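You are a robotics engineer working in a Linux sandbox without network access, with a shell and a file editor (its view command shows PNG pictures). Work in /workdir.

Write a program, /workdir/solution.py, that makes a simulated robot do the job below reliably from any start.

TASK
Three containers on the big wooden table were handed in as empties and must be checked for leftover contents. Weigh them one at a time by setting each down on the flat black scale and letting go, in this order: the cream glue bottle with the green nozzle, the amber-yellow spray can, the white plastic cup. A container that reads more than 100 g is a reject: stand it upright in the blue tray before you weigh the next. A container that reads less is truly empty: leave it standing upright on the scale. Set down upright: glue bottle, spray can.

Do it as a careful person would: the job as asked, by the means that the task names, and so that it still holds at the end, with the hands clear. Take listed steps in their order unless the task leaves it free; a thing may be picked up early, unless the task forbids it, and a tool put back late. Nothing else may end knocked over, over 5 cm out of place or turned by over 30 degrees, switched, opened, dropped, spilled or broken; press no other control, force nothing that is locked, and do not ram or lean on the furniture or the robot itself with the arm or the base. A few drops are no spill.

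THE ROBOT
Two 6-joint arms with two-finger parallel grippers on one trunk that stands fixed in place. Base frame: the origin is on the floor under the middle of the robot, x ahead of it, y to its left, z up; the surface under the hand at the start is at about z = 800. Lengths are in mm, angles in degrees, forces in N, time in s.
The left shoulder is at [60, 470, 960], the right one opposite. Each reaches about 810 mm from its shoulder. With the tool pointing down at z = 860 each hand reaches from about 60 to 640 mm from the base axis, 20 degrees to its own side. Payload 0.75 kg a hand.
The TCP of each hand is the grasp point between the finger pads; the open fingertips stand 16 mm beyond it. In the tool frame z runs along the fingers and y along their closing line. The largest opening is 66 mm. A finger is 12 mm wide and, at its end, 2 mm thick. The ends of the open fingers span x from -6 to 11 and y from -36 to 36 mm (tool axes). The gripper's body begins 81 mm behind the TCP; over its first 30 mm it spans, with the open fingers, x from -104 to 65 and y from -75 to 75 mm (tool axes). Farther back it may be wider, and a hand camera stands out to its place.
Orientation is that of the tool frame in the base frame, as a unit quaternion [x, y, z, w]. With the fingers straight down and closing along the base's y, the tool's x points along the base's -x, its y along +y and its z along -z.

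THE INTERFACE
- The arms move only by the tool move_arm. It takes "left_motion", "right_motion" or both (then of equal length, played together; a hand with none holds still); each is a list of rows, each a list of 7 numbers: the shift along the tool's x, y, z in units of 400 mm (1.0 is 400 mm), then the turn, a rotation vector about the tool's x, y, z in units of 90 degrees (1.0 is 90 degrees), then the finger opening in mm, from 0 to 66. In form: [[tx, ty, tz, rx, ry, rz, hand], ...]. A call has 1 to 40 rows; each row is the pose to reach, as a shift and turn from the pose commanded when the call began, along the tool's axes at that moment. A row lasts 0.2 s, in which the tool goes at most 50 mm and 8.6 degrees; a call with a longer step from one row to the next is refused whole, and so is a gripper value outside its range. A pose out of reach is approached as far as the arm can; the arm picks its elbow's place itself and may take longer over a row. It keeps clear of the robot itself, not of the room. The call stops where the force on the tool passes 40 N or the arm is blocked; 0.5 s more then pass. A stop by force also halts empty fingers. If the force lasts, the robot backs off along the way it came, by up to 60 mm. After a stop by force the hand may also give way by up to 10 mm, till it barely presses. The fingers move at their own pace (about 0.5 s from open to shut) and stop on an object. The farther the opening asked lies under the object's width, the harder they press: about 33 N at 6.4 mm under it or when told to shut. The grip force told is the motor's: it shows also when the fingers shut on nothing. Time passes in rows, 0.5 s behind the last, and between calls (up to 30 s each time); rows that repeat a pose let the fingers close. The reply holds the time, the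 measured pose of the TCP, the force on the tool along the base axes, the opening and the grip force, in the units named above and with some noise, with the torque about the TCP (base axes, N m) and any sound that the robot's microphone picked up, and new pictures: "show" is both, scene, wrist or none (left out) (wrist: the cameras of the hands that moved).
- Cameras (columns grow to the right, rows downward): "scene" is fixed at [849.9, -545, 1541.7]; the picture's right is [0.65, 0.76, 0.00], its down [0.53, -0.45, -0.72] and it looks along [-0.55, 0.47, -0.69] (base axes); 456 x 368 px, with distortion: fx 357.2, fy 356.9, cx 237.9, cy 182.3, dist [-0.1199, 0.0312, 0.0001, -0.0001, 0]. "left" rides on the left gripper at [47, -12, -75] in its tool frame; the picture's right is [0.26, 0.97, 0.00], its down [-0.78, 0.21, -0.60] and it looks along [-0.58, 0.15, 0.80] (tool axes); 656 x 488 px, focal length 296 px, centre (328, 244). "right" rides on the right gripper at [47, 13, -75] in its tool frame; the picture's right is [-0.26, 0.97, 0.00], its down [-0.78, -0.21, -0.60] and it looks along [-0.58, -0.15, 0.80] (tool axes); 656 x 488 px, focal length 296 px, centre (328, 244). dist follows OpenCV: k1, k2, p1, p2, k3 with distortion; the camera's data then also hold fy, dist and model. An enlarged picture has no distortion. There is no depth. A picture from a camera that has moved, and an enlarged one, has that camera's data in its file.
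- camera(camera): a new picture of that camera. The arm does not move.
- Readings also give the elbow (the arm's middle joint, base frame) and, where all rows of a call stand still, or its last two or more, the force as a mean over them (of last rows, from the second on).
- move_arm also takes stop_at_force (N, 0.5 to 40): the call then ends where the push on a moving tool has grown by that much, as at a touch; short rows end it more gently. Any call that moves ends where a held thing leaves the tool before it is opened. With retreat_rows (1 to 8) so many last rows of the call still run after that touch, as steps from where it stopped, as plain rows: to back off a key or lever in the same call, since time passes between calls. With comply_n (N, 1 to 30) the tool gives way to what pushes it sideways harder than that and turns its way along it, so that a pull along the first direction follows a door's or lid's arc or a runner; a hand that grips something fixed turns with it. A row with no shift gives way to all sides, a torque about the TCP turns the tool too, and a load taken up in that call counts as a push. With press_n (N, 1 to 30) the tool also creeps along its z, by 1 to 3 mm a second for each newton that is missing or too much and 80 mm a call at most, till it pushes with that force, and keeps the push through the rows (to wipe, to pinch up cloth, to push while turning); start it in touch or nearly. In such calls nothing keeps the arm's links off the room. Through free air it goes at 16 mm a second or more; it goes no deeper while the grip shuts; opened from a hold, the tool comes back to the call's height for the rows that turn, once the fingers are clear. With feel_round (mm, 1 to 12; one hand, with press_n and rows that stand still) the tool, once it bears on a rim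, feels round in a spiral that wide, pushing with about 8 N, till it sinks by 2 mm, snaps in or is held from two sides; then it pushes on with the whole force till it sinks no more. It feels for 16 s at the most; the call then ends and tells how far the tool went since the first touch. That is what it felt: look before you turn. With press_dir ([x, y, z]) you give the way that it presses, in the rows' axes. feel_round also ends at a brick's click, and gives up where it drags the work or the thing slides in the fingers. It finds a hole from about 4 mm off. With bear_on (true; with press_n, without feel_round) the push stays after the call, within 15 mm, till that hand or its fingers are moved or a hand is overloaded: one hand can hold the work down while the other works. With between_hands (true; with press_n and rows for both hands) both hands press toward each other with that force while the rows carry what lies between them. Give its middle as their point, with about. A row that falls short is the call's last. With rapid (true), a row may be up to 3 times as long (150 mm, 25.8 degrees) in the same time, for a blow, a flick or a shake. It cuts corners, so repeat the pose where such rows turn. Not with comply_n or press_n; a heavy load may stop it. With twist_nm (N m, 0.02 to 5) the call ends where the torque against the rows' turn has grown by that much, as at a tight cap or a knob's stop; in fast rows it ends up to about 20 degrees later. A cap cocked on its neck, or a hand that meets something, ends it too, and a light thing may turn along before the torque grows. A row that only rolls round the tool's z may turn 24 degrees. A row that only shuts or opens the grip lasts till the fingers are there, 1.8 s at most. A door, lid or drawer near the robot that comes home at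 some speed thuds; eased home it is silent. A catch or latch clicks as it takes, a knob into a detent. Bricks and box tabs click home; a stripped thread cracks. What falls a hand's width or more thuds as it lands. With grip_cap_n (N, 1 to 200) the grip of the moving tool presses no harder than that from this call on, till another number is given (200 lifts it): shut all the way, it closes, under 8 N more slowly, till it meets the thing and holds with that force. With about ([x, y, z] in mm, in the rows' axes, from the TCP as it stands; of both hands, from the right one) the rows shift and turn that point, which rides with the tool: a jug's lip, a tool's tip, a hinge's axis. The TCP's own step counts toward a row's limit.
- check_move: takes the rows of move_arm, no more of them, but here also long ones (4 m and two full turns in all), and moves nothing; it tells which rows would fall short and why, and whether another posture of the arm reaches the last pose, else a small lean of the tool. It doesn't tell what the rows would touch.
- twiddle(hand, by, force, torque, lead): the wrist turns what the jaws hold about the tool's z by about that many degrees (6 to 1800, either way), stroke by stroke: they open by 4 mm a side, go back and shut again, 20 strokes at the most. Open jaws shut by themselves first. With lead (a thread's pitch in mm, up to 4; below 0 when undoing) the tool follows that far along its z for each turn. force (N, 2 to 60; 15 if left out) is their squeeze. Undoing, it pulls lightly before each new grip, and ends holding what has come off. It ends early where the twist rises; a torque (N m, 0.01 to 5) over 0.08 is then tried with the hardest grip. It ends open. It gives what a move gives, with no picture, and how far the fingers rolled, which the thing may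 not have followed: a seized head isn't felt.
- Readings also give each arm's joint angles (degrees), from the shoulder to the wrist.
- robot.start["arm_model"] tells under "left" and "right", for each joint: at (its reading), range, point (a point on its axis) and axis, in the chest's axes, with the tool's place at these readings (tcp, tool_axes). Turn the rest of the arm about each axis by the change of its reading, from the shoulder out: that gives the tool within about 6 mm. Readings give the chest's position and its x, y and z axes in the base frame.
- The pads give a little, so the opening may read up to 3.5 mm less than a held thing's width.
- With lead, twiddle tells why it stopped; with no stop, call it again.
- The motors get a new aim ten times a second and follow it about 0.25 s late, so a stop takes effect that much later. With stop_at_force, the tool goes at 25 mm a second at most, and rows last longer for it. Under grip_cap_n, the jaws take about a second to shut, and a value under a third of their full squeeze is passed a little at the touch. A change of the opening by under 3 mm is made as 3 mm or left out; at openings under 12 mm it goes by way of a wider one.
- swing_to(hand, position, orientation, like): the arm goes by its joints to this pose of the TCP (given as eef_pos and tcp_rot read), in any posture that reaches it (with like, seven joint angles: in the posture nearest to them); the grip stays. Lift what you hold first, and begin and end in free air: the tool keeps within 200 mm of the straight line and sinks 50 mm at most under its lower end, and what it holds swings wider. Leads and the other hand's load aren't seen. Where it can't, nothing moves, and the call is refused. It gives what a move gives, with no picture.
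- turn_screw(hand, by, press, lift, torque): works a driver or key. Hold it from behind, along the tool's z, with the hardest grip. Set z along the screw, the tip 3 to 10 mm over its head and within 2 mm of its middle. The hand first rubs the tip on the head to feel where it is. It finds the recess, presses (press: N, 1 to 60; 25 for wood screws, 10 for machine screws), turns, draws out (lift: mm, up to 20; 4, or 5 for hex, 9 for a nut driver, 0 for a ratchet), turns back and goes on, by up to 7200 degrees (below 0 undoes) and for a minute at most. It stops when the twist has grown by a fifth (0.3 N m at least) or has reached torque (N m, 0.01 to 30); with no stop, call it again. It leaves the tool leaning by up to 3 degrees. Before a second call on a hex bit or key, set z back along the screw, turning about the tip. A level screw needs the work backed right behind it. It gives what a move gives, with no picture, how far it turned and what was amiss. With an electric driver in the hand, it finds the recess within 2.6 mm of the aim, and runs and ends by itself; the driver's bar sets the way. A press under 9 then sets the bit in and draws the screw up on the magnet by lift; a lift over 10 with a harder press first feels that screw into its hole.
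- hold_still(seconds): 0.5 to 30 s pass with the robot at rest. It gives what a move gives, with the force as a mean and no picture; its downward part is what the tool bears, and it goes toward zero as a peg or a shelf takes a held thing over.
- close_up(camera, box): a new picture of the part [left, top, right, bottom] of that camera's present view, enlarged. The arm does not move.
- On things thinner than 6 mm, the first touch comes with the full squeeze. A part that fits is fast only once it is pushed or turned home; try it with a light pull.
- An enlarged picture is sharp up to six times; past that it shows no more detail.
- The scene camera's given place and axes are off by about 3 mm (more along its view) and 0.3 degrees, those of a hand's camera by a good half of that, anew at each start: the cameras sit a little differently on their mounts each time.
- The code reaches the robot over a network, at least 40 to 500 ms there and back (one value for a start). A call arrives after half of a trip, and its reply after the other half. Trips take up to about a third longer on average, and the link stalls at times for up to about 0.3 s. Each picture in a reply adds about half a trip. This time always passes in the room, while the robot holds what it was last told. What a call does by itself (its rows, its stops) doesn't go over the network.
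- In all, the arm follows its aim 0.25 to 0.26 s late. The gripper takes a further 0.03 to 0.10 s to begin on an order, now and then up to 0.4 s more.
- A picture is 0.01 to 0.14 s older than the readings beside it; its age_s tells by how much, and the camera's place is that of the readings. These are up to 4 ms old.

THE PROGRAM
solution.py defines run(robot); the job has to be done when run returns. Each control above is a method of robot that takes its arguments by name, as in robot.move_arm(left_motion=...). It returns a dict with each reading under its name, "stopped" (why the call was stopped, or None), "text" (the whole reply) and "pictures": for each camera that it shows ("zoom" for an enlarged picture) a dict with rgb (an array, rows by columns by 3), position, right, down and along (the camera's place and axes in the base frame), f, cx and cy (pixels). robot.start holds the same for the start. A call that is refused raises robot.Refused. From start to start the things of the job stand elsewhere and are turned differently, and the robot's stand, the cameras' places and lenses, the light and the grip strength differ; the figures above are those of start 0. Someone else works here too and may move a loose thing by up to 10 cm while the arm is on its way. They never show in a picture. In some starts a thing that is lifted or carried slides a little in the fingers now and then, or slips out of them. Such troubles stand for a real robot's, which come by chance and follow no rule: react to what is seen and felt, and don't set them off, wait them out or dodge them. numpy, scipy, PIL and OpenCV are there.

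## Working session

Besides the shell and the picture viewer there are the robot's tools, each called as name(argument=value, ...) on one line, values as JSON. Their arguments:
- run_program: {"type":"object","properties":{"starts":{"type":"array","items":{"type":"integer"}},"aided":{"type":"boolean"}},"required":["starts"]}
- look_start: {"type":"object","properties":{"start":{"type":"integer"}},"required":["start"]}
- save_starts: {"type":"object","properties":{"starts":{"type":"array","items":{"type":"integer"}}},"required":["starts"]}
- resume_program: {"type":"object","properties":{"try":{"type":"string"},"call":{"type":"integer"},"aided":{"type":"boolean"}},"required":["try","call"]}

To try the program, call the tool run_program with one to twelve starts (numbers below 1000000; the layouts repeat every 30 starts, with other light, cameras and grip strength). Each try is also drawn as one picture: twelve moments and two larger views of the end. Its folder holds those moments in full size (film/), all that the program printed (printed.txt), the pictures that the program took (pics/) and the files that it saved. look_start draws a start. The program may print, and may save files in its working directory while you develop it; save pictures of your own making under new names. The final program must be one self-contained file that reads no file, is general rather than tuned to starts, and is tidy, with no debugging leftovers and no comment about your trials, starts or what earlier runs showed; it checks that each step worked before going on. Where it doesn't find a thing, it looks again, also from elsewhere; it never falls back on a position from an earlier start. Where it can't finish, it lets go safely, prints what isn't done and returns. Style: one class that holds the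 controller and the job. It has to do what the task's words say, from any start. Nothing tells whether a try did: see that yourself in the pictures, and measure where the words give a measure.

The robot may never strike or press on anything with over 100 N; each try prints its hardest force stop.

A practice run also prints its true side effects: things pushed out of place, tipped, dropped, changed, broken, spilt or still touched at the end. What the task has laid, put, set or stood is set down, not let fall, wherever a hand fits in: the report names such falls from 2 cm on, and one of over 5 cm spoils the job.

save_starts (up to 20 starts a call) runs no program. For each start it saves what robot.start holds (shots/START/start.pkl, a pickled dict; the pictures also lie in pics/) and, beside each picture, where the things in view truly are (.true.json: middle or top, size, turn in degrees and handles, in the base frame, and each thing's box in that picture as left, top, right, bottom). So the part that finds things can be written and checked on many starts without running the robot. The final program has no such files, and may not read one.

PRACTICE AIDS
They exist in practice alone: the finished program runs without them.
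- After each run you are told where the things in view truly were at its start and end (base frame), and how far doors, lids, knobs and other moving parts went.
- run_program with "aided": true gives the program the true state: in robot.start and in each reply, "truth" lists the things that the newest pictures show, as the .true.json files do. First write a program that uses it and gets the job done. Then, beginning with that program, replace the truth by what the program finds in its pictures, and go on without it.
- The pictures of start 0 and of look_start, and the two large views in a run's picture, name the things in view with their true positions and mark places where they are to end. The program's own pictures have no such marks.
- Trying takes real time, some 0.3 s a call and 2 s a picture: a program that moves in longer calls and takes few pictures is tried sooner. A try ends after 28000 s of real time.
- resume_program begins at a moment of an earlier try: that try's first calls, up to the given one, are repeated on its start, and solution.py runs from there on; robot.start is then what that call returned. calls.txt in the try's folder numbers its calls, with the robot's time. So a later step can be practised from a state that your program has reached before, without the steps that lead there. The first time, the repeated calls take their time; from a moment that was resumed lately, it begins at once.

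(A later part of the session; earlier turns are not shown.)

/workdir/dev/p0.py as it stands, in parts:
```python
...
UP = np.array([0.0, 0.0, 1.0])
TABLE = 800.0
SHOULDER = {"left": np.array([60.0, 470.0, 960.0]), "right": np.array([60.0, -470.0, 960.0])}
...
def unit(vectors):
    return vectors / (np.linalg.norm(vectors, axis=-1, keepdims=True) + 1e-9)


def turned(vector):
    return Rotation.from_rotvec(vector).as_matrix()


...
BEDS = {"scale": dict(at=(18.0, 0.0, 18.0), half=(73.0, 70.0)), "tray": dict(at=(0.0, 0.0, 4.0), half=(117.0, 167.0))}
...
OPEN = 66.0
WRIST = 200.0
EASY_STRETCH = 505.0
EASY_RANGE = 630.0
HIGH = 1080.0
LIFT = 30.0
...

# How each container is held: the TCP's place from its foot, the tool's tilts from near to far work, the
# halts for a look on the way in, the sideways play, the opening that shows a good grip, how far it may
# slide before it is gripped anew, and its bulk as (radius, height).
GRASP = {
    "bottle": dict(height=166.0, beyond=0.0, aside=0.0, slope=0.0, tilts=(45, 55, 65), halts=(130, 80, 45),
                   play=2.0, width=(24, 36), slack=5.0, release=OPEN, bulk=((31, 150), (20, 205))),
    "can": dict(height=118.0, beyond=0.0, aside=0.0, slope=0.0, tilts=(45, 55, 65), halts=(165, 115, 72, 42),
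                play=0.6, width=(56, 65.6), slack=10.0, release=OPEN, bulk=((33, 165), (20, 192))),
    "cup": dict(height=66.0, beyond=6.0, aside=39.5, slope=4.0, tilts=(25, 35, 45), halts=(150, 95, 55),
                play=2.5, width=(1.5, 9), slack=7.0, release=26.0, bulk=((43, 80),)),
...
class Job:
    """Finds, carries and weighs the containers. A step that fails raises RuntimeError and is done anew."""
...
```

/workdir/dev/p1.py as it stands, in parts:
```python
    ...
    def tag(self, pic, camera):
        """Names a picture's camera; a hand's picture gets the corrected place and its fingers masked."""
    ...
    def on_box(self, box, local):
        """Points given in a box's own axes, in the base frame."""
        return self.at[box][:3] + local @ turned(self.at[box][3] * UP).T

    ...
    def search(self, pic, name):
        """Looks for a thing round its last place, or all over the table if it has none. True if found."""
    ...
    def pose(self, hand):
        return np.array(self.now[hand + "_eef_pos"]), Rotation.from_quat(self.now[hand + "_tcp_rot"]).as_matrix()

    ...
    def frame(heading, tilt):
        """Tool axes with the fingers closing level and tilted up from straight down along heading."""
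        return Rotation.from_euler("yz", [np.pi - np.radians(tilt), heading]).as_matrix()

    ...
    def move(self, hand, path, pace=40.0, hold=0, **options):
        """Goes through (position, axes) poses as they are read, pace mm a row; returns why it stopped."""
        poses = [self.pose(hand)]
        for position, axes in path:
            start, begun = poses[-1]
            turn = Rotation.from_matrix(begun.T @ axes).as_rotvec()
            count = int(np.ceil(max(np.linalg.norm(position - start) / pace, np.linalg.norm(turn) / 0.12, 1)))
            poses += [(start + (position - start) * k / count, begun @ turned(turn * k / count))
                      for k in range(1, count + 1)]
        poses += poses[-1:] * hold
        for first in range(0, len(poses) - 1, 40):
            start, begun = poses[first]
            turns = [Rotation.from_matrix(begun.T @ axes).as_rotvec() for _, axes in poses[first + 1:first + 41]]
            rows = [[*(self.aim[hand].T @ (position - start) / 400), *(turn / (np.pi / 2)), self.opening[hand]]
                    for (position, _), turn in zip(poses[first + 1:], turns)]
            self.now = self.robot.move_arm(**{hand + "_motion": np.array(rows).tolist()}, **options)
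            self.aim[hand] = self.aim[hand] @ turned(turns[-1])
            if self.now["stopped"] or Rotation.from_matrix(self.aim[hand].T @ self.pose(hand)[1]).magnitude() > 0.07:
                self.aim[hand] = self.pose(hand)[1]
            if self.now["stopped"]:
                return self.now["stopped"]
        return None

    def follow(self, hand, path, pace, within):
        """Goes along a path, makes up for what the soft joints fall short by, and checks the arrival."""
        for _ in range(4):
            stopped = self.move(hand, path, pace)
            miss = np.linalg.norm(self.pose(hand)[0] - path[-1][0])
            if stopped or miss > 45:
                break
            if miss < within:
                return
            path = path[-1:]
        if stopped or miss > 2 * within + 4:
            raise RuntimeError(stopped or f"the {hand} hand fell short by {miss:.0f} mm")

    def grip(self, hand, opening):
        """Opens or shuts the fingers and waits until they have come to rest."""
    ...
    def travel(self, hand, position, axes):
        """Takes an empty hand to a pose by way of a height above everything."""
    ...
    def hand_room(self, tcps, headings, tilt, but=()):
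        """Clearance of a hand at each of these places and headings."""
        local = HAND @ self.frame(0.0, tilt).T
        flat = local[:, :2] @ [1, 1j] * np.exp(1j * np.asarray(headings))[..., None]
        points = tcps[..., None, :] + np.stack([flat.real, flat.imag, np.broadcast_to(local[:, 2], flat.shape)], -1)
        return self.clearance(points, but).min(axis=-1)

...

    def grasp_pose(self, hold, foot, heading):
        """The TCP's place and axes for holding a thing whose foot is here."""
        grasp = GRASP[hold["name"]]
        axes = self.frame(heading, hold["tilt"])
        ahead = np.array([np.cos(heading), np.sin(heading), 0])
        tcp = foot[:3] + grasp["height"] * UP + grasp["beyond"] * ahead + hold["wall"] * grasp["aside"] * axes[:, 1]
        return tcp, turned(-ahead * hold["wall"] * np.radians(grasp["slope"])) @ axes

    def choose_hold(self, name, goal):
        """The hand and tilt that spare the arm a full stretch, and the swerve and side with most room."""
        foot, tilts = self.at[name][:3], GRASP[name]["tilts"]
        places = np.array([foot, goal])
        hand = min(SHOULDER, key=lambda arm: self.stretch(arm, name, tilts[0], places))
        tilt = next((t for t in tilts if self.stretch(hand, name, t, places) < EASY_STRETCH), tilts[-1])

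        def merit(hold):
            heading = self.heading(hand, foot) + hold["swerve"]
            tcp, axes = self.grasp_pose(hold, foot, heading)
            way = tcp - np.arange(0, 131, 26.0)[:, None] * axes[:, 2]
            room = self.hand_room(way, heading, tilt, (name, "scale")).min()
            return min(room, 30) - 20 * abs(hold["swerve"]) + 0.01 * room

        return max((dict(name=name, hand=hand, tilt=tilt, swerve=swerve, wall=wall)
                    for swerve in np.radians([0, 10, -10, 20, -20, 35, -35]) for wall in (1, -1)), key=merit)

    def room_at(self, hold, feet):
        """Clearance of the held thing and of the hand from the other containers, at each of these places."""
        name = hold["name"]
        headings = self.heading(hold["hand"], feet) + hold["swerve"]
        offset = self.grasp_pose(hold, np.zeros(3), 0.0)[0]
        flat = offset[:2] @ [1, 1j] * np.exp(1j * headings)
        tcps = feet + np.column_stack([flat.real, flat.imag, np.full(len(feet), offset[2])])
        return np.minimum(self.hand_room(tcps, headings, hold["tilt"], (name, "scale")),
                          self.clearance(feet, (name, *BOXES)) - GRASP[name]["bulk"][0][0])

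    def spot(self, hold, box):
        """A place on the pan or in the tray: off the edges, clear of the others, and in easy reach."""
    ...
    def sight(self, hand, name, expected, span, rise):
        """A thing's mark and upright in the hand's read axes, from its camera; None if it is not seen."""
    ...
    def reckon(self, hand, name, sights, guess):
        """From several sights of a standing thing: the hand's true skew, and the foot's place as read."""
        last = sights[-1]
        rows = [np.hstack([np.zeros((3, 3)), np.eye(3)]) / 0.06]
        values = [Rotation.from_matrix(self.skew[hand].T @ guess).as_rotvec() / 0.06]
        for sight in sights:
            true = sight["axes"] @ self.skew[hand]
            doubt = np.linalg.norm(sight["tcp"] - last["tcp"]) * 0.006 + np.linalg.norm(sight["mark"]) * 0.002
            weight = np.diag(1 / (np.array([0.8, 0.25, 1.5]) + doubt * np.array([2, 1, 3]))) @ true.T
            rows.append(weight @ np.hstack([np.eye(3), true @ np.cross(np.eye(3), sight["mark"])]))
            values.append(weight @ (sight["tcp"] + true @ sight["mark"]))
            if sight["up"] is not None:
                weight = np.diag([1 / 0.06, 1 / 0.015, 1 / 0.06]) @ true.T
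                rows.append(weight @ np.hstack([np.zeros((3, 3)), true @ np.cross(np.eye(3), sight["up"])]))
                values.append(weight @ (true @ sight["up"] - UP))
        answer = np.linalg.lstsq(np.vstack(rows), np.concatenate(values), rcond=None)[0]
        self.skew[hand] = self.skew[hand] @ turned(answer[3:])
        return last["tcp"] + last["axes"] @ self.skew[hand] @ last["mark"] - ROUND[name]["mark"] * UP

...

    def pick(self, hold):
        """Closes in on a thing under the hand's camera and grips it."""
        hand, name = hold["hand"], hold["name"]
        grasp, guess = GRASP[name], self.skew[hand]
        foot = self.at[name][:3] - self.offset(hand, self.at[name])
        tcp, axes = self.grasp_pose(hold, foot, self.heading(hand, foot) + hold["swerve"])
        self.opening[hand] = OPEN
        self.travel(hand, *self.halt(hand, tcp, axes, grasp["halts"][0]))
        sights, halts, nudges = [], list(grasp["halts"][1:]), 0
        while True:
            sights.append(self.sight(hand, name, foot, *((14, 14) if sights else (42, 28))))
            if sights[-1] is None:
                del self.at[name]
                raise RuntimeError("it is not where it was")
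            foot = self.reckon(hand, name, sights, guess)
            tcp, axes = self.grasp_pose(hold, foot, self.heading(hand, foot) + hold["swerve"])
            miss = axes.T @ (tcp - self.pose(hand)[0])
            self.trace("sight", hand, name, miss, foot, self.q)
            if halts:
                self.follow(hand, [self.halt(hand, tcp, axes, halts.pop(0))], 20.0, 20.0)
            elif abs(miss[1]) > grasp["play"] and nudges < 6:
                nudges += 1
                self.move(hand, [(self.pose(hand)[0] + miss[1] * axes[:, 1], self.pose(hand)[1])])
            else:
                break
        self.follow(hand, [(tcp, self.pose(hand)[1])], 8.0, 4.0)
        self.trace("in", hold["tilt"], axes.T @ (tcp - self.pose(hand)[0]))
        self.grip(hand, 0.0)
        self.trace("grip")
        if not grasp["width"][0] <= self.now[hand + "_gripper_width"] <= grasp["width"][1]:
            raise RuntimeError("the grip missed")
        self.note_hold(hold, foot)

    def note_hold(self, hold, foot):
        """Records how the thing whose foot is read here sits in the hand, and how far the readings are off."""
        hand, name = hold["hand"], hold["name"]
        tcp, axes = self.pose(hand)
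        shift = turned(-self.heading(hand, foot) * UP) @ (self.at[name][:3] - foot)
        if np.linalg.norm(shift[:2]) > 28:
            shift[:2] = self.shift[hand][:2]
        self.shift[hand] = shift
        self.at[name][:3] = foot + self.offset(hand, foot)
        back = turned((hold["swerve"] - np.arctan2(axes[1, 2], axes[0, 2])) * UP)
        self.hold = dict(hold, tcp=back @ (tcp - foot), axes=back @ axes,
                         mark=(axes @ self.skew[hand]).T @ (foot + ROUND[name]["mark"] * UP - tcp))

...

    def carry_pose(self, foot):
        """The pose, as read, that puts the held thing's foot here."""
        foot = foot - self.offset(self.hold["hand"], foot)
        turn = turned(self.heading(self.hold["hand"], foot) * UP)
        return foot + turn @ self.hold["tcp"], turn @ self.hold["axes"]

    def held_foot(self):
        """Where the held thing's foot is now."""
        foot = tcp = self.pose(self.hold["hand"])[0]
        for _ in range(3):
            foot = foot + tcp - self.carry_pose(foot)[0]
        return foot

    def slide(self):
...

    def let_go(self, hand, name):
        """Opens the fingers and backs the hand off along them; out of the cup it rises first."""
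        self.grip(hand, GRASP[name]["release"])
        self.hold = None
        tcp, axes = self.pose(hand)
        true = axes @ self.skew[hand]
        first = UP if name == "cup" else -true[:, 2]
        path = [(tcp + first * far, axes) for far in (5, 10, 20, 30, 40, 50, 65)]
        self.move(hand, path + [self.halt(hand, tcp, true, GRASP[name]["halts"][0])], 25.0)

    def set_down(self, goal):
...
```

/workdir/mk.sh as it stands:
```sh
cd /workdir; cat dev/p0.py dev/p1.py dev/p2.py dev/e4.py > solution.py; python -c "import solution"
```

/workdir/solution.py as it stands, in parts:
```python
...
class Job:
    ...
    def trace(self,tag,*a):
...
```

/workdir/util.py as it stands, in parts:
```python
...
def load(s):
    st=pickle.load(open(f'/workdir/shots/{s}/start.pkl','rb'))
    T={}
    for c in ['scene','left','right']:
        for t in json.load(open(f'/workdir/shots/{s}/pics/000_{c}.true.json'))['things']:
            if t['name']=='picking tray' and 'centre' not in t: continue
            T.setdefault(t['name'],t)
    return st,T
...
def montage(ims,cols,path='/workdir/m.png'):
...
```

```bash
cd /workdir && cat dev/p2.py dev/e4.py dev/e6.py util.py; ls runs | tail -30
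```

```text
    # ------------------------------------------------------------------ weighing

    @staticmethod
    def lettering(digits):
        """The dark strokes of the display for this number, at three pixels a millimetre."""
        lefts = np.append(55.6 * np.arange(len(digits)), 55.6 * len(digits) + 27.8)
        width = lefts[-1] + 61.1
        size = 3 * min(0.22, 51.7 / width)
        image = np.zeros((60, 162), np.uint8)
        for left, sign in zip(lefts - width / 2, digits + "g"):
            line = (np.reshape(STROKES[sign], (-1, 2)) * [1, -1] + [left, 24]) * size + [80.5, 29.5]
            cv2.polylines(image, [np.int32(16 * line)], False, 255, round(11 * size), cv2.LINE_AA, 4)
        return cv2.GaussianBlur(image.astype(np.float32), (0, 0), 1.5)

    def decipher(self, pic, pose):
        """The number on the display that lies at this pose, and how well its lettering matches."""
        across, up = np.meshgrid(np.arange(88.5, -89, -1) / 3, np.arange(35.5, -36, -1) / 3)
        flat = (up + 1j * across) * np.exp(1j * pose[3])
        points = pose[:3] + np.dstack([flat.real, flat.imag, np.ones(flat.shape)])
        grey = np.nan_to_num(self.sample(pic, pic["rgb"].astype(np.float32).mean(axis=2), points))
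        grey = cv2.GaussianBlur(grey, (0, 0), 1.0) + 1
        ink = 1 - grey / cv2.morphologyEx(grey, cv2.MORPH_CLOSE, np.ones((17, 17)))

        def likeness(digits):
            return cv2.matchTemplate(ink, self.lettering(digits), cv2.TM_CCOEFF_NORMED).max()

        guesses = []
        for count in (1, 2, 3, 4):
            digits = "8" * count
            for k in 2 * list(range(count)):
                digits = max((digits[:k] + digit + digits[k + 1:] for digit in "0123456789"), key=likeness)
            guesses.append(digits)
        best = max(guesses, key=likeness)
        return int(best), likeness(best)

    def read_display(self, camera):
        """The grams that this camera sees on the display, or None if it can't make them out."""
        display = self.on_box("scale", DISPLAY_AT)
        span = 35 if camera == "scene" else 70
        pic = self.zoom(self.take(camera), display, span + 35)
        if pic is None:
            return None
        grams, likeness = self.decipher(pic, self.fit(pic, "display", display, (span, span),
                                                      rise=8 * (camera != "scene"))[0])
        self.trace("read", camera, grams, round(float(likeness), 2))
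        return grams if likeness > LEGIBLE else None

    def read_scale(self):
        """The steady reading; the hands' cameras step in where glare or a container hides it from afar."""
        for camera, tilt in (("scene", 0), ("left", 15), ("right", 25), ("left", 30), ("right", 5), ("left", 0)):
            if camera != "scene":
                display = self.on_box("scale", DISPLAY_AT)
                axes = self.frame(self.heading(camera, display), tilt)
                self.travel(camera, display - axes @ [-40, 0, 335], axes)
            first = self.read_display(camera)
            second = None if first is None else self.read_display(camera)
            if camera != "scene":
                self.park(camera)
            if second is not None and abs(first - second) <= 2:
                return second
        raise RuntimeError("the display can't be read")

    # ------------------------------------------------------------------ the job

    def bring(self, name, box):
        """Stands a container on the scale or in the tray."""
        for _ in range(ATTEMPTS):
            if name in self.locate([*BEDS, *ORDER]):
                raise RuntimeError(f"the {name} is not seen standing anywhere")
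            hold = self.choose_hold(name, self.on_box(box, BEDS[box]["at"]))
            hand = hold["hand"]
            self.trace("hand", hand)
            try:
                self.park("left" if hand == "right" else "right")
                self.pick(hold)
                self.survey([box] + [other for other in ORDER if other != name])
                goal = self.spot(hold, box)
                rim = TABLE + BOXES[box]["size"][2]
                self.carry(goal, rim + LIFT, GRASP[name]["slack"])
                self.set_down(goal)
                self.park(hand)
                return
            except (RuntimeError, self.robot.Refused) as trouble:
                print(f"{name}: {trouble}")
                self.trace("trouble", trouble)
                self.recover(hand, name)
                self.park(hand)
        raise RuntimeError(f"the {name} did not get to the {box}")

    def work(self):
        load = 0
        for name in ORDER:
            self.bring(name, "scale")
            grams = self.read_scale() - load
            print(f"{name}: {grams} g")
            if grams > LIMIT:
                self.bring(name, "tray")
            else:
                load += grams

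    def trace(self,tag,*a):
        np.set_printoptions(precision=1,suppress=True,linewidth=200)
        if tag=='hand': self.hand=a[0]
        h=getattr(self,'hand','left'); n=self.now
        f=open('log.txt','a')
        if tag=='sight':
            print(f"{n['clock']:.0f} sight",*a,Rotation.from_matrix(self.skew[h]).as_rotvec(degrees=True),np.array(n[h+'_joint angles'])[4:].round(),file=f)
        elif tag in('read','slide','search','hand','stands','note'): print(f"{n['clock']:.0f}",tag,*a,file=f)
        else: print(f"{n['clock']:.0f}",tag,*a,np.array(n[h+'_eef_pos']),np.array(n[h+'_ft_force']),n[h+'_gripper_width'],n[h+'_finger_force'],np.array(n[h+'_joint angles'])[4:].round(),file=f)
        f.close()
        if tag=='trouble': self.robot.camera(camera=h); self.robot.camera(camera='scene')

def run(robot):
    Job(robot).work()

def run(robot):
    orig=robot.move_arm
    def spy(**k):
        r=orig(**k)
        h='left' if 'left_motion' in k else 'right'; rows=k[h+'_motion']
        extra=[l for l in r['text'].split('\n') if not l.startswith(('left_','right_','clock','chest'))]
        print(f"{r['clock']:.1f}",h,len(rows),round(np.linalg.norm(rows[-1][:3])*400),np.array(r[h+'_eef_pos']),np.array(r[h+'_joint angles']).round(),r['stopped'],extra,[x for x in r if not x.startswith(('left_','right_','clock','chest','text','pict','stopp'))],file=open('moves.txt','a'))
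        return r
    robot.move_arm=spy
    try: Job(robot).work()
    except Exception as e: print(e)
import json,pickle,numpy as np,cv2
from PIL import Image
def load(s):
    st=pickle.load(open(f'/workdir/shots/{s}/start.pkl','rb'))
    T={}
    for c in ['scene','left','right']:
        for t in json.load(open(f'/workdir/shots/{s}/pics/000_{c}.true.json'))['things']:
            if t['name']=='picking tray' and 'centre' not in t: continue
            T.setdefault(t['name'],t)
    return st,T
def loadpic(path):
    p=json.load(open(path.replace('.png','.json')))
    p={k:(np.array(v,float) if isinstance(v,list) else v) for k,v in p.items()}
    p['rgb']=np.array(Image.open(path).convert('RGB'))
    return p
def proj(p,X):
    d=np.array(X,float)-p['position']
    x=d@p['right']/(d@p['along']); y=d@p['down']/(d@p['along'])
    if 'dist' in p:
        k1,k2=p['dist'][:2]; r2=x*x+y*y; s=1+k1*r2+k2*r2*r2; x=x*s;y=y*s
    return np.stack([p['cx']+p['f']*x,p['cy']+p.get('fy',p['f'])*y],-1)
def circ(c,r,z,n=48):
    a=np.linspace(0,2*np.pi,n+1)
    return np.c_[c[0]+r*np.cos(a),c[1]+r*np.sin(a),np.full(n+1,z)]
def rect(c,size,yaw,z):
    a=np.radians(yaw);u=np.array([np.cos(a),np.sin(a)]);v=np.array([-u[1],u[0]])
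    return np.array([[*(np.array(c[:2])+i*u*size[0]/2+j*v*size[1]/2),z] for i,j in [(1,1),(1,-1),(-1,-1),(-1,1),(1,1)]])
def draw(im,p,X,col=(255,0,255),k=1):
    uv=proj(p,X)
    cv2.polylines(im,[np.round(np.clip(((uv+.5)*k-.5),-1e4,1e4)*16).astype(np.int32)],False,col,1,cv2.LINE_AA,4)
def montage(ims,cols,path='/workdir/m.png'):
    h=max(i.shape[0] for i in ims);w=max(i.shape[1] for i in ims)
    rows=(len(ims)+cols-1)//cols
    W=np.zeros((rows*h,cols*w,3),np.uint8)
    for i,im in enumerate(ims):
        if im.ndim==2: im=np.dstack([im]*3)
        W[(i//cols)*h:(i//cols)*h+im.shape[0],(i%cols)*w:(i%cols)*w+im.shape[1]]=im
    Image.fromarray(W).save(path)
003_start26
004_start0
005_start1
005_start19
005_start27
005_start4
005_start8
005_start9
006_start0
007_start1
007_start2
007_start3
007_start4
008_start2
008_start3
009_start10
009_start11
009_start2
009_start5
009_start6
009_start7
009_start8
009_start9
010_start11
010_start5
010_start7
011_start11
```

```bash
cd /workdir && cat runs/009_start9/log.txt | cut -c1-170 | head -70; ls runs/009_start9/pics | grep png | tr '\n' ' ' | cut -c1-2500
```

```text
10 sight left bottle [ 17.2  20.7 164. ] [376.9 161.9 765.4] [-0. -0.  0.] [ 0. 36. -0.]
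12 sight left bottle [-12.3   3.7  79.4] [384.6 158.1 780.9] [-1.  -4.7  1.6] [-0. 18.  0.]
14 sight left bottle [-3.5 -7.  37.9] [376.6 157.5 783.9] [ 1.8 -4.3  5.9] [ 4. 22. -2.]
15 sight left bottle [-3.6 -0.8 39.3] [378.1 157.1 783. ] [ 1.9 -4.   8.7] [ 2. 23.  0.]
17 in [-1.   1.3  0.8] [376.3 157.1 949.8] [-7.9  8.5  1.2] 66.1 0.1 
19 grip [379.4 154.7 953.7] [-1.6  4.2  1.7] 28.1 33.3 
19 slide bottle 0.72 [-1.7  1.1  2. ]
23 slide bottle 0.75 [-2.3  1.9  1.9]
26 carried [ 487.5  -26.6 1010.9] [-17.1  19.6  -9.8] 27.7 33.4 
26 slide bottle 0.68 [-0.2 -0.9 -0.1]
34 down [ 0.8 -1.8  0.6] [485.4 -30.1 972.3] [ 5.7 -6.5  9.2] 27.7 32.9 
42 read scene 1777 0.16
45 read left 420 0.91
45 read left 420 0.91
54 sight right bottle [-12.3  -4.8 154. ] [476.4 -17.6 818.1] [ 0. -0. -0.] [-0. 38.  0.]
56 sight right bottle [ 1.4  2.2 73.5] [467.4 -20.8 815.2] [-1.6  2.6 -0. ] [ 1. 34. -1.]
57 sight right bottle [ 2.6  5.8 43.6] [465.3 -19.3 817.2] [-2.8  2.4 -1.1] [-5. 27.  5.]
58 sight right bottle [ 0.9  1.  43.2] [466.3 -18.1 817.9] [-3.   1.8 -1.2] [-6. 27.  6.]
61 in [-2.6 -0.4  0.3] [464.7 -19.3 983.3] [ -9.5 -11.6   0.2] 66.1 0.0 
63 grip [465.9 -17.3 986.8] [-3.4 -4.7  3.8] 31.2 32.7 
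63 slide bottle 0.77 [-5.5 -0.5  2.1]
67 slide bottle 0.71 [-6.4 -6.   1.6]
75 carried [ 401.3 -427.1 1066.4] [13.   3.5 -2.8] 27.4 33.4 
75 slide bottle 0.67 [-8.3 -1.5  0.7]
84 down [1.5 1.3 5. ] [ 402.8 -425.5  977.8] [-0.6  0.6  9.4] 27.4 33.0 
94 sight left can [  7.8  -7.7 164.4] [475.7 245.4 786.3] [ 4.7 -4.9  6. ] [-5. 32. 14.]
97 sight left can [-11.1  20.1 110.9] [488.2 269.9 791. ] [-4.  -7.1 -2.3] [-14.  26.  22.]
99 sight left can [ 10.8 -29.4  66.3] [460.7 241.7 788. ] [ 9.7 -2.2 13.3] [ 13.  23. -17.]
101 sight left can [ 5.1 -1.9 20.2] [448.2 248.5 805.4] [11.7 -3.2 16.4] [-46.  19.  63.]
102 sight left can [10.  -5.6 16. ] [439.1 247.5 803.2] [14.5 -2.3 20.3] [-46.  19.  63.]
104 sight left can [14.2 -6.   9.6] [429.4 246.8 804.6] [18.7 -1.3 26.7] [-48.  20.  65.]
109 trouble [ 377.4  294.5 1009.6] [ 9.3 -7.8 -0.2] 65.7 0.0 
120 sight left can [  7.7 -32.2 157.6] [456.8 218.6 792.3] [23.4  0.3 21.9] [-39.  45.  70.]
123 sight left can [-37.5  21.7 115.6] [494.3 231.4 815.4] [ 18.3 -11.4  13.9] [-52.  43.  80.]
125 sight left can [30.9 17.1 71.1] [479.8 254.2 790.7] [ 9.9 -2.   8.4] [-32.  44.  48.]
127 sight left can [-12.1   9.8  43.7] [496.8 257.2 797.9] [ 7.1 -6.1  6.5] [-46.  20.  58.]
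129 sight left can [-12.4  -1.1  42.4] [495.7 256.9 796. ] [ 7.1 -5.8  5.9] [-45.  18.  56.]
130 sight left can [-12.7  -1.   42.4] [495.6 257.3 795.8] [ 7.  -5.6  5.7] [-44.  18.  55.]
132 sight left can [-13.   -0.8  42.6] [496.  257.9 796.2] [ 6.9 -5.5  5.5] [-45.  18.  55.]
133 sight left can [-12.9  -0.7  42.5] [495.8 257.9 796. ] [ 6.9 -5.4  5.4] [-45.  18.  55.]
135 sight left can [-13.1   0.3  42.6] [495.8 257.6 796. ] [ 6.9 -5.3  5.3] [-45.  18.  56.]
137 in [-0.2  0.6  4.7] [492.4 258.6 917.2] [-9.9  5.8  4.2] 65.7 0.6 
139 grip [493.3 258.4 917.3] [-8.9  8.2  2.7] 65.0 32.9 
139 slide can 0.7 [-0.4 -1.  -0.9]
143 slide can 0.67 [-0.6 -1.2 -0.6]
150 carried [491.2 -27.  976.3] [-14.9  20.4  -7.6] 65.0 32.9 
150 slide can 0.74 [-2.6  0.4 -1.6]
158 down [ 1.6 -1.3 -5.4] [492.6 -28.5 929.9] [ 1.8 -1.5  6.5] 65.0 32.7 
165 read scene 1717 0.17
169 read left 390 0.91
169 read left 390 0.91
178 sight right can [  1.8  15.6 163.6] [424.8  16.7 823.5] [-6.1  1.6  2.1] [-8. 31.  8.]
180 sight right can [ -7.7  -1.  111.5] [425.2  16.  823.9] [-5.8  1.4  2.4] [-19.  27.  17.]
182 sight right can [ 1.7 -8.4 70.4] [429.7  11.4 824.7] [-3.2  1.7  4.8] [-20.  25.  18.]
184 sight right can [ 1.2 -4.  40.9] [430.9   8.2 825.1] [-1.8  2.1  6.2] [-12.  21.   7.]
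185 sight right can [ 1.5  0.3 41.1] [431.5   8.4 824.5] [-1.5  2.2  6.5] [-10.  21.   6.]
188 in [ 0.5  0.3 -0.8] [432.3   8.9 942.3] [ -8.9 -11.2   2.4] 66.1 0.0 
190 grip [432.7   9.5 942.2] [-6.8 -7.   1.8] 64.2 32.9 
190 slide can 0.65 [ 1.1 -0.6  1. ]
193 slide can 0.57 [ 0.7 -1.1  0.9]
198 carried [ 326.6 -264.5 1028.2] [ 9.9  8.6 -2.9] 64.2 33.2 
198 slide can 0.52 [ 0.7 -1.   1.3]
217 down [ 4.   4.  -5.8] [ 330.6 -261.1  922.4] [ 1.7 -3.   5.1] 63.8 32.5 
228 sight right cup [  8.2   0.7 155.3] [290.2 -80.3 807.1] [-2.1  2.3  6.8] [-13.  52.  10.]
230 sight right cup [-0.5  1.9 95.9] [288.6 -75.6 804.6] [-3.5  2.2  3.8] [-17.  41.  14.]
232 sight right cup [-4.5  1.4 53.3] [288.8 -72.6 805.4] [-4.3  1.6  1.2] [-21.  35.  21.]
235 in [-3.1 -0.1 -0.6] [256.4 -49.9 871.5] [-4.4 -9.8  2.3] 66.1 0.1 
237 grip [256.9 -48.6 871.3] [-4.7 -9.9  2.2] 3.8 33.1 
237 slide cup 0.61 [0. 7. 2.]
240 slide cup 0.67 [0.2 7.5 2.4]
000_left.png 000_right.png 000_scene.png 001_scene.png 002_scene.png 006_left.png 008_left.png 010_left.png 013_left.png 016_left.png 020_left.png 022_left.png 033_scene.png 034_zoom.png 036_left.png 037_zoom.png 038_left.png 039_zoom.png 042_scene.png 044_right.png 047_right.png 049_right.png 051_right.png 055_right.png 060_right.png 063_right.png 073_scene.png 075_left.png 078_left.png 080_left.png 082_left.png 085_left.png 087_left.png 089_left.png 092_left.png 093_scene.png 096_left.png 099_scene.png 101_left.png 104_left.png 106_left.png 108_left.png 110_left.png 113_left.png 115_left.png 117_left.png 119_left.png 123_left.png 126_left.png 129_left.png 138_scene.png 139_zoom.png 141_left.png 142_zoom.png 143_left.png 144_zoom.png 146_scene.png 148_right.png 150_right.png 152_right.png 155_right.png 157_right.png 160_right.png 164_right.png 166_right.png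 180_scene.png 182_right.png 184_right.png 186_right.png 190_right.png 193_right.png 195_right.png 204_scene.png 205_zoom.png 206_scene.png 207_zoom.png 
```

```bash
cd /workdir && for r in 010_start11 010_start5 010_start7; do echo == $r; grep -v search runs/$r/log.txt | cut -c1-170 | tail -22; done
```

```text
== 010_start11
0 hand left
9 sight left bottle [-11.8   2.4 152.6] [324.9 180.  799.7] 0.98 [ 0. -0.  0.] [-2. 29.  2.]
12 sight left bottle [-0.6 -3.4 74.4] [318.  183.3 799.1] 0.96 [1.1 1.4 0. ] [ 2. 11. -2.]
14 sight left bottle [ 2.7 -3.2 44. ] [317.2 183.6 800.6] 0.89 [1.3 1.1 0.1] [-14.   3.  14.]
15 sight left bottle [ 4.8 -1.5 44.2] [315.9 182.3 799.8] 0.85 [1.5 1.3 4. ] [-33.   4.  34.]
18 in 55 [2.8 1.9 1.7] [314.6 180.9 969.1] [-1.5  3.8  5. ] 66.0 0.1 [ 16.  -6. -16.]
21 grip [315.6 180.4 969.6] [1.  4.7 6.2] 30.5 20.1 [ 22.  -7. -21.]
24 trouble the left hand fell short by 47 mm [311.1 181.2 970.9] [ -4.5  -6.7 -11.2] 28.3 20.2 [ 40.  -2. -39.]
== 010_start5
18 grip [360.8 365.8 970.3] [-1.9  1.1  2.5] 27.4 33.2 [ 33.  14. -35.]
21 slide bottle 0.53 [-5.5 -2.3 -0.1]
27 carried [ 1.6  1.8 38.7] [ 457.1   50.  1027. ] [-11.3  12.7  -7.5] 27.0 32.8 [-3. 26.  5.]
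27 slide bottle 0.59 [-0.4 -3.9 -2.8]
34 down [ 1.9 -1.9  0.3] [457.4  46.3 988.6] [ 1.4 -2.3  6.6] 27.0 32.9 [ 1. 19.  3.]
39 stands 0.87
42 read scene 420 0.94
42 read scene 420 0.94
42 hand right
46 sight right bottle [  4.9  -9.4 132.7] [460.7  57.7 822.6] 0.95 [ 0. -0. -0.] [-13.   1.  12.]
48 sight right bottle [-5.7 -1.5 79.7] [459.5  53.7 822.7] 0.94 [ 0.6  0.7 -0. ] [-13.  -0.  13.]
50 sight right bottle [-2.  -0.6 41.3] [458.8  53.  823.9] 0.89 [ 0.6  0.4 -0.1] [-12.  -0.  12.]
53 in 65 [-1.6 -0.3 -0.5] [458.5  53.  988.2] [ -9.4 -15.   -0.8] 65.9 0.0 [-4.  1.  5.]
56 grip [459.1  54.4 991. ] [-6.3 -5.9  3.5] 28.4 33.5 [ 11.   2. -10.]
59 trouble the right hand fell short by 46 mm [ 461.7   54.  1006.8] [  1.5   2.6 -14.1] 28.1 32.8 [ 4. 12. -4.]
75 hand right
79 sight right bottle [  5.7   1.2 139.2] [466.9  52.5 824. ] 0.97 [ 0.6  0.4 -0.1] [ 24.   1. -25.]
81 sight right bottle [-7.8  0.1 79.6] [465.4  51.2 825.2] 0.94 [ 0.4  0.3 -0. ] [ 34.   1. -34.]
82 sight right bottle [ 2.3 -0.2 42.6] [464.7  50.  825.2] 0.9 [0.5 0.5 0.2] [ 42.   1. -42.]
84 in 65 [-0.8 -0.3 -0.3] [464.4  50.1 990.3] [-10.8  -7.1   7. ] 65.9 0.0 [ 64.   2. -64.]
86 grip [465.2  51.  992.4] [-4.7 -4.2  5.4] 28.4 32.4 [ 67.   2. -67.]
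88 trouble the right hand fell short by 62 mm [465.4  50.9 992.3] [-6.1 -5.3  4.5] 28.4 32.8 [ 66.   2. -66.]
== 010_start7
97 grip [511.3  42.8 984.3] [-3.6 -3.3  4.8] 27.5 27.9 [ 15.   5. -16.]
100 trouble the right hand fell short by 48 mm [514.9  40.7 998.2] [  0.7   0.8 -12.9] 27.5 27.2 [-0. 15. -1.]
118 hand right
122 sight right bottle [  8.2  -0.6 143. ] [518.9  34.8 812.6] 0.87 [1.9 0.3 3. ] [ 54.   3. -58.]
124 sight right bottle [-15.1   4.3  73.3] [517.5  35.1 823.5] 0.76 [ 1.5 -2.8  2.9] [ 88.   3. -92.]
128 sight right bottle [-5.4  4.5 63.4] [516.7  33.7 818.2] 0.73 [ 1.6 -1.2  3.4] [ 67.   3. -70.]
130 sight right bottle [-4.  -1.  62.9] [516.7  32.3 817.1] 0.7 [ 1.9 -0.6  3.9] [ 59.   3. -61.]
133 in 65 [-0.1 -0.4 -0.5] [516.7  32.9 982.8] [-13.8 -11.6   0.2] 65.6 0.1 [ 18.   6. -20.]
135 grip [516.2  35.5 984.4] [-4.8 -5.1  3.9] 27.9 29.4 [ 21.   6. -23.]
138 trouble the right hand fell short by 46 mm [ 520.    34.6 1000.3] [  1.8   0.5 -13.8] 27.5 28.9 [-1. 16. -1.]
155 hand right
160 sight right bottle [  7.7   2.8 140.3] [522.8  29.9 814.4] 0.85 [ 1.9 -0.6  3.9] [ 47.   4. -52.]
162 sight right bottle [-10.8  -0.8  74.2] [521.   27.7 819. ] 0.73 [ 2.  -1.5  3.9] [ 68.   3. -72.]
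164 sight right bottle [ 7.4 -0.5 42.4] [518.8  25.8 814.4] 0.66 [1.8 0.7 3.8] [ 34.   4. -38.]
166 in 65 [-0.5  0.   0.2] [518.6  25.5 980. ] [-14.4  -9.2   1.4] 65.6 0.0 [ 28.   5. -32.]
169 grip [519.3  26.8 981.1] [-8.1 -3.9  3.2] 31.6 30.2 [ 28.   5. -31.]
173 slide bottle 0.72 [3.7 2.  1.1]
180 carried [-0.2 -0.5 85.1] [ 462.8 -329.2 1052.2] [13.9  3.7 -1.7] 27.9 30.1 [-25.  -2.  26.]
180 slide bottle 0.59 [-5.8 -3.5 -0.3]
189 down [2.7 0.7 1.6] [ 465.7 -328.   968.7] [-0.2  0.5  8.2] 27.9 29.9 [  0. -20.  -3.]
195 stands 0.84
196 trouble the right hand fell short by 165 mm [ 355.1 -362.5 1014.6] [ 7.   5.2 -7.5] 66.0 0.1 [ 15.  -1. -17.]
```

```bash
cd /workdir && python -c "
from util import *
ims=[np.array(Image.open(f'runs/009_start9/pics/{n}_left.png').convert('RGB')) for n in ['006','008','010','075','078','080']]
montage(ims,3)
"; ls runs/009_start9; grep -i -E 'bottle|can|cup' runs/009_start9/*.txt | grep -v log.txt | cut -c1-250 | head -20
```

```text
calls.txt
film
film.png
log.txt
pics
printed.txt
solution.py
runs/009_start9/printed.txt:bottle: 420 g
runs/009_start9/printed.txt:can: the can is not where it was
runs/009_start9/printed.txt:can: 390 g
runs/009_start9/printed.txt:cup: 25 g
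```

View /workdir/m.png

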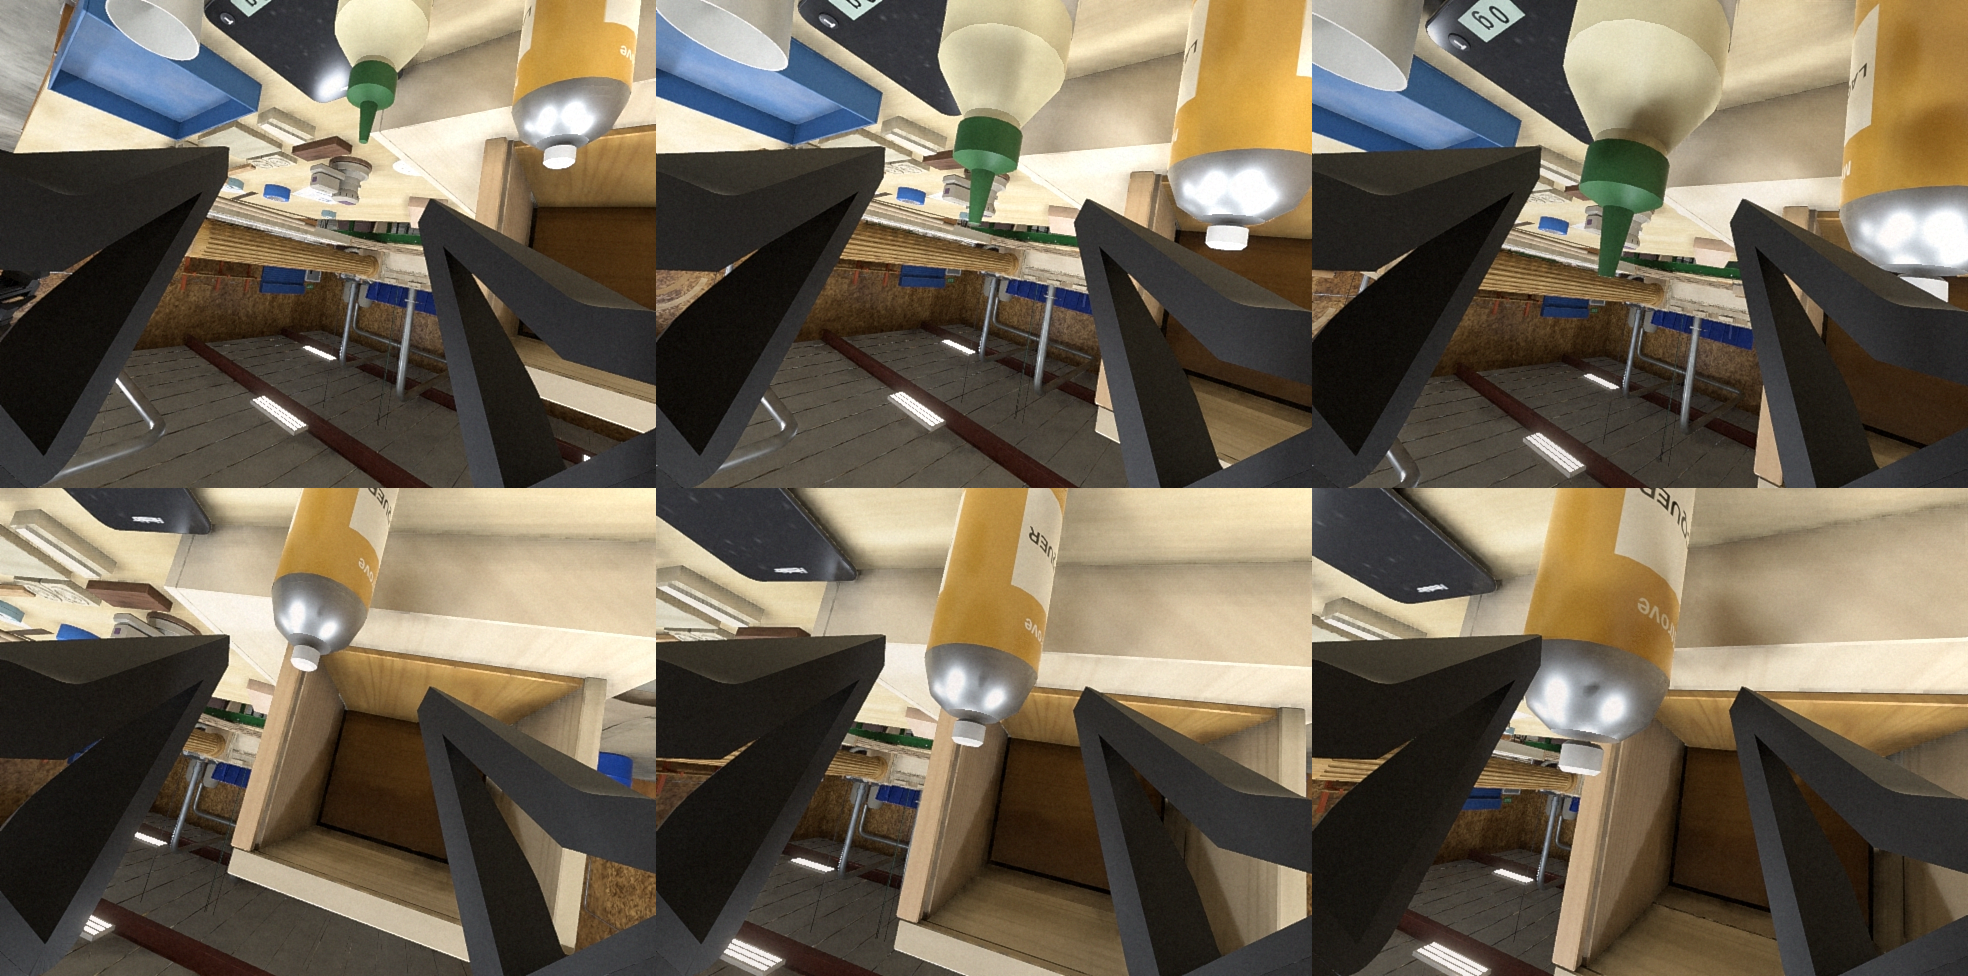

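```bash
cd /workdir && cp dev/p0.py dev/p0_v2.py && cp dev/p1.py dev/p1_v2.py && cp dev/p2.py dev/p2_v2.py && python - <<'EOF'
import re
p0=open('dev/p0.py').read()
p0=p0.replace('''WRIST = 200.0
EASY_STRETCH = 505.0
EASY_RANGE = 630.0
''','''UPPER_ARM, FOREARM, WRIST = 300.0, 306.0, 200.0
EASY_STRETCH = 490.0
EASY_BEND = 15.0
EASY_RANGE = 630.0
''')
p0=p0.replace("the tool's tilts from near to far work, the\n# halts","the tool's least, best and most tilt, the\n# halts")
p0=p0.replace("tilts=(45, 55, 65), halts=(130, 80, 45)","tilts=(35, 43, 60), halts=(130, 80, 45)")
p0=p0.replace("tilts=(45, 55, 65), halts=(165, 115, 72, 42)","tilts=(37, 42, 60), halts=(165, 115, 72, 42)")
p0=p0.replace("tilts=(25, 35, 45), halts=(150, 95, 55)","tilts=(20, 25, 45), halts=(150, 95, 55)")
open('dev/p0.py','w').write(p0)

p1=open('dev/p1.py').read()
def swap(name, new):
    global p1
    m=re.search(r'(    @staticmethod\n)?    def %s\(.*?(?=\n\n    (@staticmethod|def |# ---)|\Z)'%name,p1,re.S)
    p1=p1[:m.start()]+new.strip('\n')+p1[m.end():]
swap('follow','''
    def follow(self, hand, path, pace, within):
        """Goes along a path, makes up for what the soft joints fall short by, and checks the arrival."""
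        for _ in range(5):
            stopped = self.move(hand, path, pace)
            miss = np.linalg.norm(self.pose(hand)[0] - path[-1][0])
            if stopped or miss > 90:
                break
            if miss < within:
                return
            path = path[-1:]
        if stopped or miss > 2 * within + 4:
            raise RuntimeError(stopped or f"the {hand} hand fell short by {miss:.0f} mm")
''')
p1=p1.replace('''            if self.now["stopped"] or Rotation.from_matrix(self.aim[hand].T @ self.pose(hand)[1]).magnitude() > 0.07:
                self.aim[hand] = self.pose(hand)[1]
            if self.now["stopped"]:
                return self.now["stopped"]
''','''            stopped = self.now["stopped"] or ("out of reach" if "out of reach" in self.now["text"] else None)
            if stopped or Rotation.from_matrix(self.aim[hand].T @ self.pose(hand)[1]).magnitude() > 0.07:
                self.aim[hand] = self.pose(hand)[1]
            if stopped:
                return stopped
''')
swap('stretch','''
    @staticmethod
    def posture(hold, feet):
        """The wrist's distance from the shoulder, and its bend in degrees, with the held thing's foot here."""
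        shoulder, tilt = SHOULDER[hold["hand"]], np.radians(hold["tilt"])
        far = np.linalg.norm(feet[..., :2] - shoulder[:2], axis=-1) - WRIST * np.sin(tilt)
        high = feet[..., 2] + GRASP[hold["name"]]["height"] + WRIST * np.cos(tilt) - shoulder[2]
        stretch = np.hypot(far, high)
        fold = np.arccos(np.clip((FOREARM ** 2 + stretch ** 2 - UPPER_ARM ** 2) / (2 * FOREARM * stretch), -1, 1))
        return stretch, 90 + np.degrees(np.arctan2(high, far) - fold - tilt)

    def bearing(self, hold, feet):
        """The way the hand points over these places: from its shoulder, but swerving from a straight wrist."""
        bend = self.posture(hold, feet * [1, 1, 0] + TABLE * UP)[1]
        least = np.radians(2 * np.clip(EASY_BEND - 3 - bend, 0, 10))
        way = np.sign(hold["swerve"] or SHOULDER[hold["hand"]][1])
        return self.heading(hold["hand"], feet) + way * np.maximum(abs(hold["swerve"]), least)
''')
swap('grasp_pose','''
    @staticmethod
    def grasp_point(hold, foot, axes):
        """The TCP's place for holding, with these tool axes, a thing whose foot is here."""
        grasp = GRASP[hold["name"]]
        aside = unit(axes[:, 1] * [1, 1, 0])
        return (foot + grasp["height"] * UP + grasp["beyond"] * np.cross(aside, UP)
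                + hold["wall"] * grasp["aside"] * aside)
''')
swap('choose_hold','''
    def choose_hold(self, name, goal):
        """The hand and tilt that keep the arm and wrist off straight, and the swerve and side with most room."""
        foot, (least, best, most) = self.at[name][:3], GRASP[name]["tilts"]
        places = np.array([foot, goal])

        def strain(hold):
            stretch = np.maximum(self.posture(hold, places + LIFT * UP)[0].max() - EASY_STRETCH, 0)
            straight = np.maximum(EASY_BEND - self.posture(hold, places)[1], 0)
            return stretch ** 2 / 40 + straight ** 2 @ [0.3, 0.08] + 0.2 * abs(hold["tilt"] - best)

        def merit(hold):
            heading = self.heading(hold["hand"], foot) + hold["swerve"]
            axes = self.frame(heading, hold["tilt"])
            way = self.grasp_point(hold, foot, axes) - np.arange(0, 131, 26.0)[:, None] * axes[:, 2]
            room = self.hand_room(way, heading, hold["tilt"], (name, "scale")).min()
            return min(room, 30) - 20 * abs(hold["swerve"]) + 0.01 * room

        arm = min((dict(name=name, hand=hand, tilt=tilt) for hand in SHOULDER for tilt in range(least, most + 1)),
                  key=strain)
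        return max((dict(arm, swerve=swerve, wall=wall)
                    for swerve in np.radians([0, 10, -10, 20, -20, 35, -35]) for wall in (1, -1)), key=merit)
''')
p1=p1.replace('''        headings = self.heading(hold["hand"], feet) + hold["swerve"]
        offset = self.grasp_pose(hold, np.zeros(3), 0.0)[0]
''','''        headings = self.bearing(hold, feet)
        offset = self.grasp_point(hold, np.zeros(3), self.frame(0.0, hold["tilt"]))
''')
swap('halt','''
    def grasp_pose(self, hold, foot):
        """The TCP's place and its axes, as read, to grip a thing; the fingers roll until they close level."""
        hand = hold["hand"]
        axes = self.frame(self.heading(hand, foot) + hold["swerve"], hold["tilt"])
        true = axes @ self.skew[hand]
        slant = true[2, 1] + hold["wall"] * np.radians(GRASP[hold["name"]]["slope"])
        axes = axes @ turned(np.clip(slant / true[2, 0], -0.15, 0.15) * UP)
        return self.grasp_point(hold, foot, axes @ self.skew[hand]), axes

    def halt(self, hand, tcp, axes, back):
        """The pose this far back along the fingers; the wrist keeps off the shoulder's axis."""
        ahead = unit((tcp - SHOULDER[hand]) * [1, 1, 0])
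        position = tcp - back * axes @ self.skew[hand][:, 2]
        short = 55 - (position - WRIST * axes[:, 2] - SHOULDER[hand]) @ ahead
        return position + np.clip(short, 0, 0.4 * back) * ahead, axes
''')
swap('pick','''
    def pick(self, hold):
        """Closes in on a thing under the hand's camera and grips it."""
        hand, name = hold["hand"], hold["name"]
        grasp = GRASP[name]
        self.skew[hand] = guess = turned(0.6 * Rotation.from_matrix(self.skew[hand]).as_rotvec())
        foot = self.at[name][:3] - self.offset(hand, self.at[name])
        self.opening[hand] = OPEN
        self.travel(hand, *self.halt(hand, *self.grasp_pose(hold, foot), grasp["halts"][0]))
        sights, halts, nudges = [], list(grasp["halts"][1:]), 0
        while True:
            sights.append(self.sight(hand, name, foot, *((14, 14) if sights else (42, 36))))
            if sights[-1] is None:
                del self.at[name]
                raise RuntimeError("it is not where it was")
            foot = self.reckon(hand, name, sights, guess)
            tcp, axes = self.grasp_pose(hold, foot)
            true = self.pose(hand)[1] @ self.skew[hand]
            miss = true.T @ (tcp - self.pose(hand)[0])
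            self.trace("sight", hand, name, miss, foot, self.q)
            if halts:
                self.follow(hand, [self.halt(hand, tcp, axes, halts.pop(0))], 20.0, 20.0)
            elif abs(miss[1]) > grasp["play"] and nudges < 6:
                nudges += 1
                self.move(hand, [(self.pose(hand)[0] + miss[1] * true[:, 1], self.pose(hand)[1])])
            else:
                break
        self.follow(hand, [(tcp, self.pose(hand)[1])], 8.0, 4.0)
        self.trace("in", hold["tilt"], round(np.degrees(hold["swerve"])), true.T @ (tcp - self.pose(hand)[0]))
        self.grip(hand, 0.0)
        self.trace("grip")
        if not grasp["width"][0] <= self.now[hand + "_gripper_width"] <= grasp["width"][1]:
            raise RuntimeError("the grip missed")
        self.note_hold(hold, foot)
''')
p1=p1.replace('''        back = turned((hold["swerve"] - np.arctan2(axes[1, 2], axes[0, 2])) * UP)
        self.hold = dict(hold, tcp=back @ (tcp - foot), axes=back @ axes,
''','''        self.hold = dict(hold, foot=axes.T @ (foot - tcp), axes=turned(-np.arctan2(axes[1, 2], axes[0, 2]) * UP) @ axes,
''')
swap('carry_pose','''
    def carry_pose(self, foot):
        """The pose, as read, that puts the held thing's foot here."""
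        foot = foot - self.offset(self.hold["hand"], foot)
        axes = turned(self.bearing(self.hold, foot) * UP) @ self.hold["axes"]
        return foot - axes @ self.hold["foot"], axes
''')
swap('held_foot','''
    def held_foot(self):
        """Where the held thing's foot is now."""
        tcp, axes = self.pose(self.hold["hand"])
        foot = tcp + axes @ self.hold["foot"]
        return foot + self.offset(self.hold["hand"], foot)
''')
swap('let_go','''
    def let_go(self, hand, name):
        """Opens the fingers and backs the hand off along them; out of the cup it rises first."""
        self.grip(hand, GRASP[name]["release"])
        self.hold = None
        tcp, axes = self.pose(hand)
        first = UP if name == "cup" else -axes @ self.skew[hand][:, 2]
        path = [(tcp + first * far, axes) for far in (5, 10, 20, 30, 40, 50, 65)]
        self.move(hand, path + [self.halt(hand, tcp, axes, GRASP[name]["halts"][0])], 25.0)
''')
p1=p1.replace("np.array([0.8, 0.25, 1.5]) + doubt","np.array([1.2, 0.5, 2.0]) + doubt")
open('dev/p1.py','w').write(p1)
EOF
sh mk.sh && grep -n "grasp_pose\|\.stretch(" solution.py
cat > dev/t_hold.py <<'EOF'
import sys; sys.path.insert(0,'/workdir')
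from util import *; import solution as S
np.set_printoptions(precision=0,suppress=True)
class R: pass
for s in range(30):
    st,T=load(s); r=R(); r.start=st
    J=S.Job(r); J.trace=lambda *a:None
    pic=J.tag(st['pictures']['scene'],'scene')
    for n in ['scale','tray','bottle','can','cup']: J.search(pic,n)
    out=[]
    for n in S.ORDER:
        for box in ['scale','tray'][:1 if n=='cup' else 2]:
            h=J.choose_hold(n,J.on_box(box,S.BEDS[box]['at'])); g=J.spot(h,box)
            P=np.array([J.at[n][:3],g]); st_=J.posture(h,P+30*S.UP)[0].max(); b=J.posture(h,P)[1]
            out.append(f"{h['hand'][0]}{h['tilt']} w{np.degrees(h['swerve']):.0f} s{st_:.0f} b{b[0]:.0f}/{b[1]:.0f}")
            J.at[n][:3]=g
    print(s,' | '.join(out))
EOF
python dev/t_hold.py
```

```text
640:    def grasp_pose(self, hold, foot):
663:        self.travel(hand, *self.halt(hand, *self.grasp_pose(hold, foot), grasp["halts"][0]))
671:            tcp, axes = self.grasp_pose(hold, foot)
0 l47 w0 s501 b14/26 | r52 w0 s504 b20/6 | l41 w0 s503 b13/29 | r45 w0 s510 b25/5 | l40 w0 s493 b15/23Traceback (most recent call last):
  File "/workdir/dev/t_hold.py", line 13, in <module>
    h=J.choose_hold(n,J.on_box(box,S.BEDS[box]['at'])); g=J.spot(h,box)
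  File "/workdir/solution.py", line 537, in choose_hold
    foot, (least, best, most) = self.at[name][:3], GRASP[name]["tilts"]
                                ~~~~~~~^^^^^^
KeyError: 'can'
```

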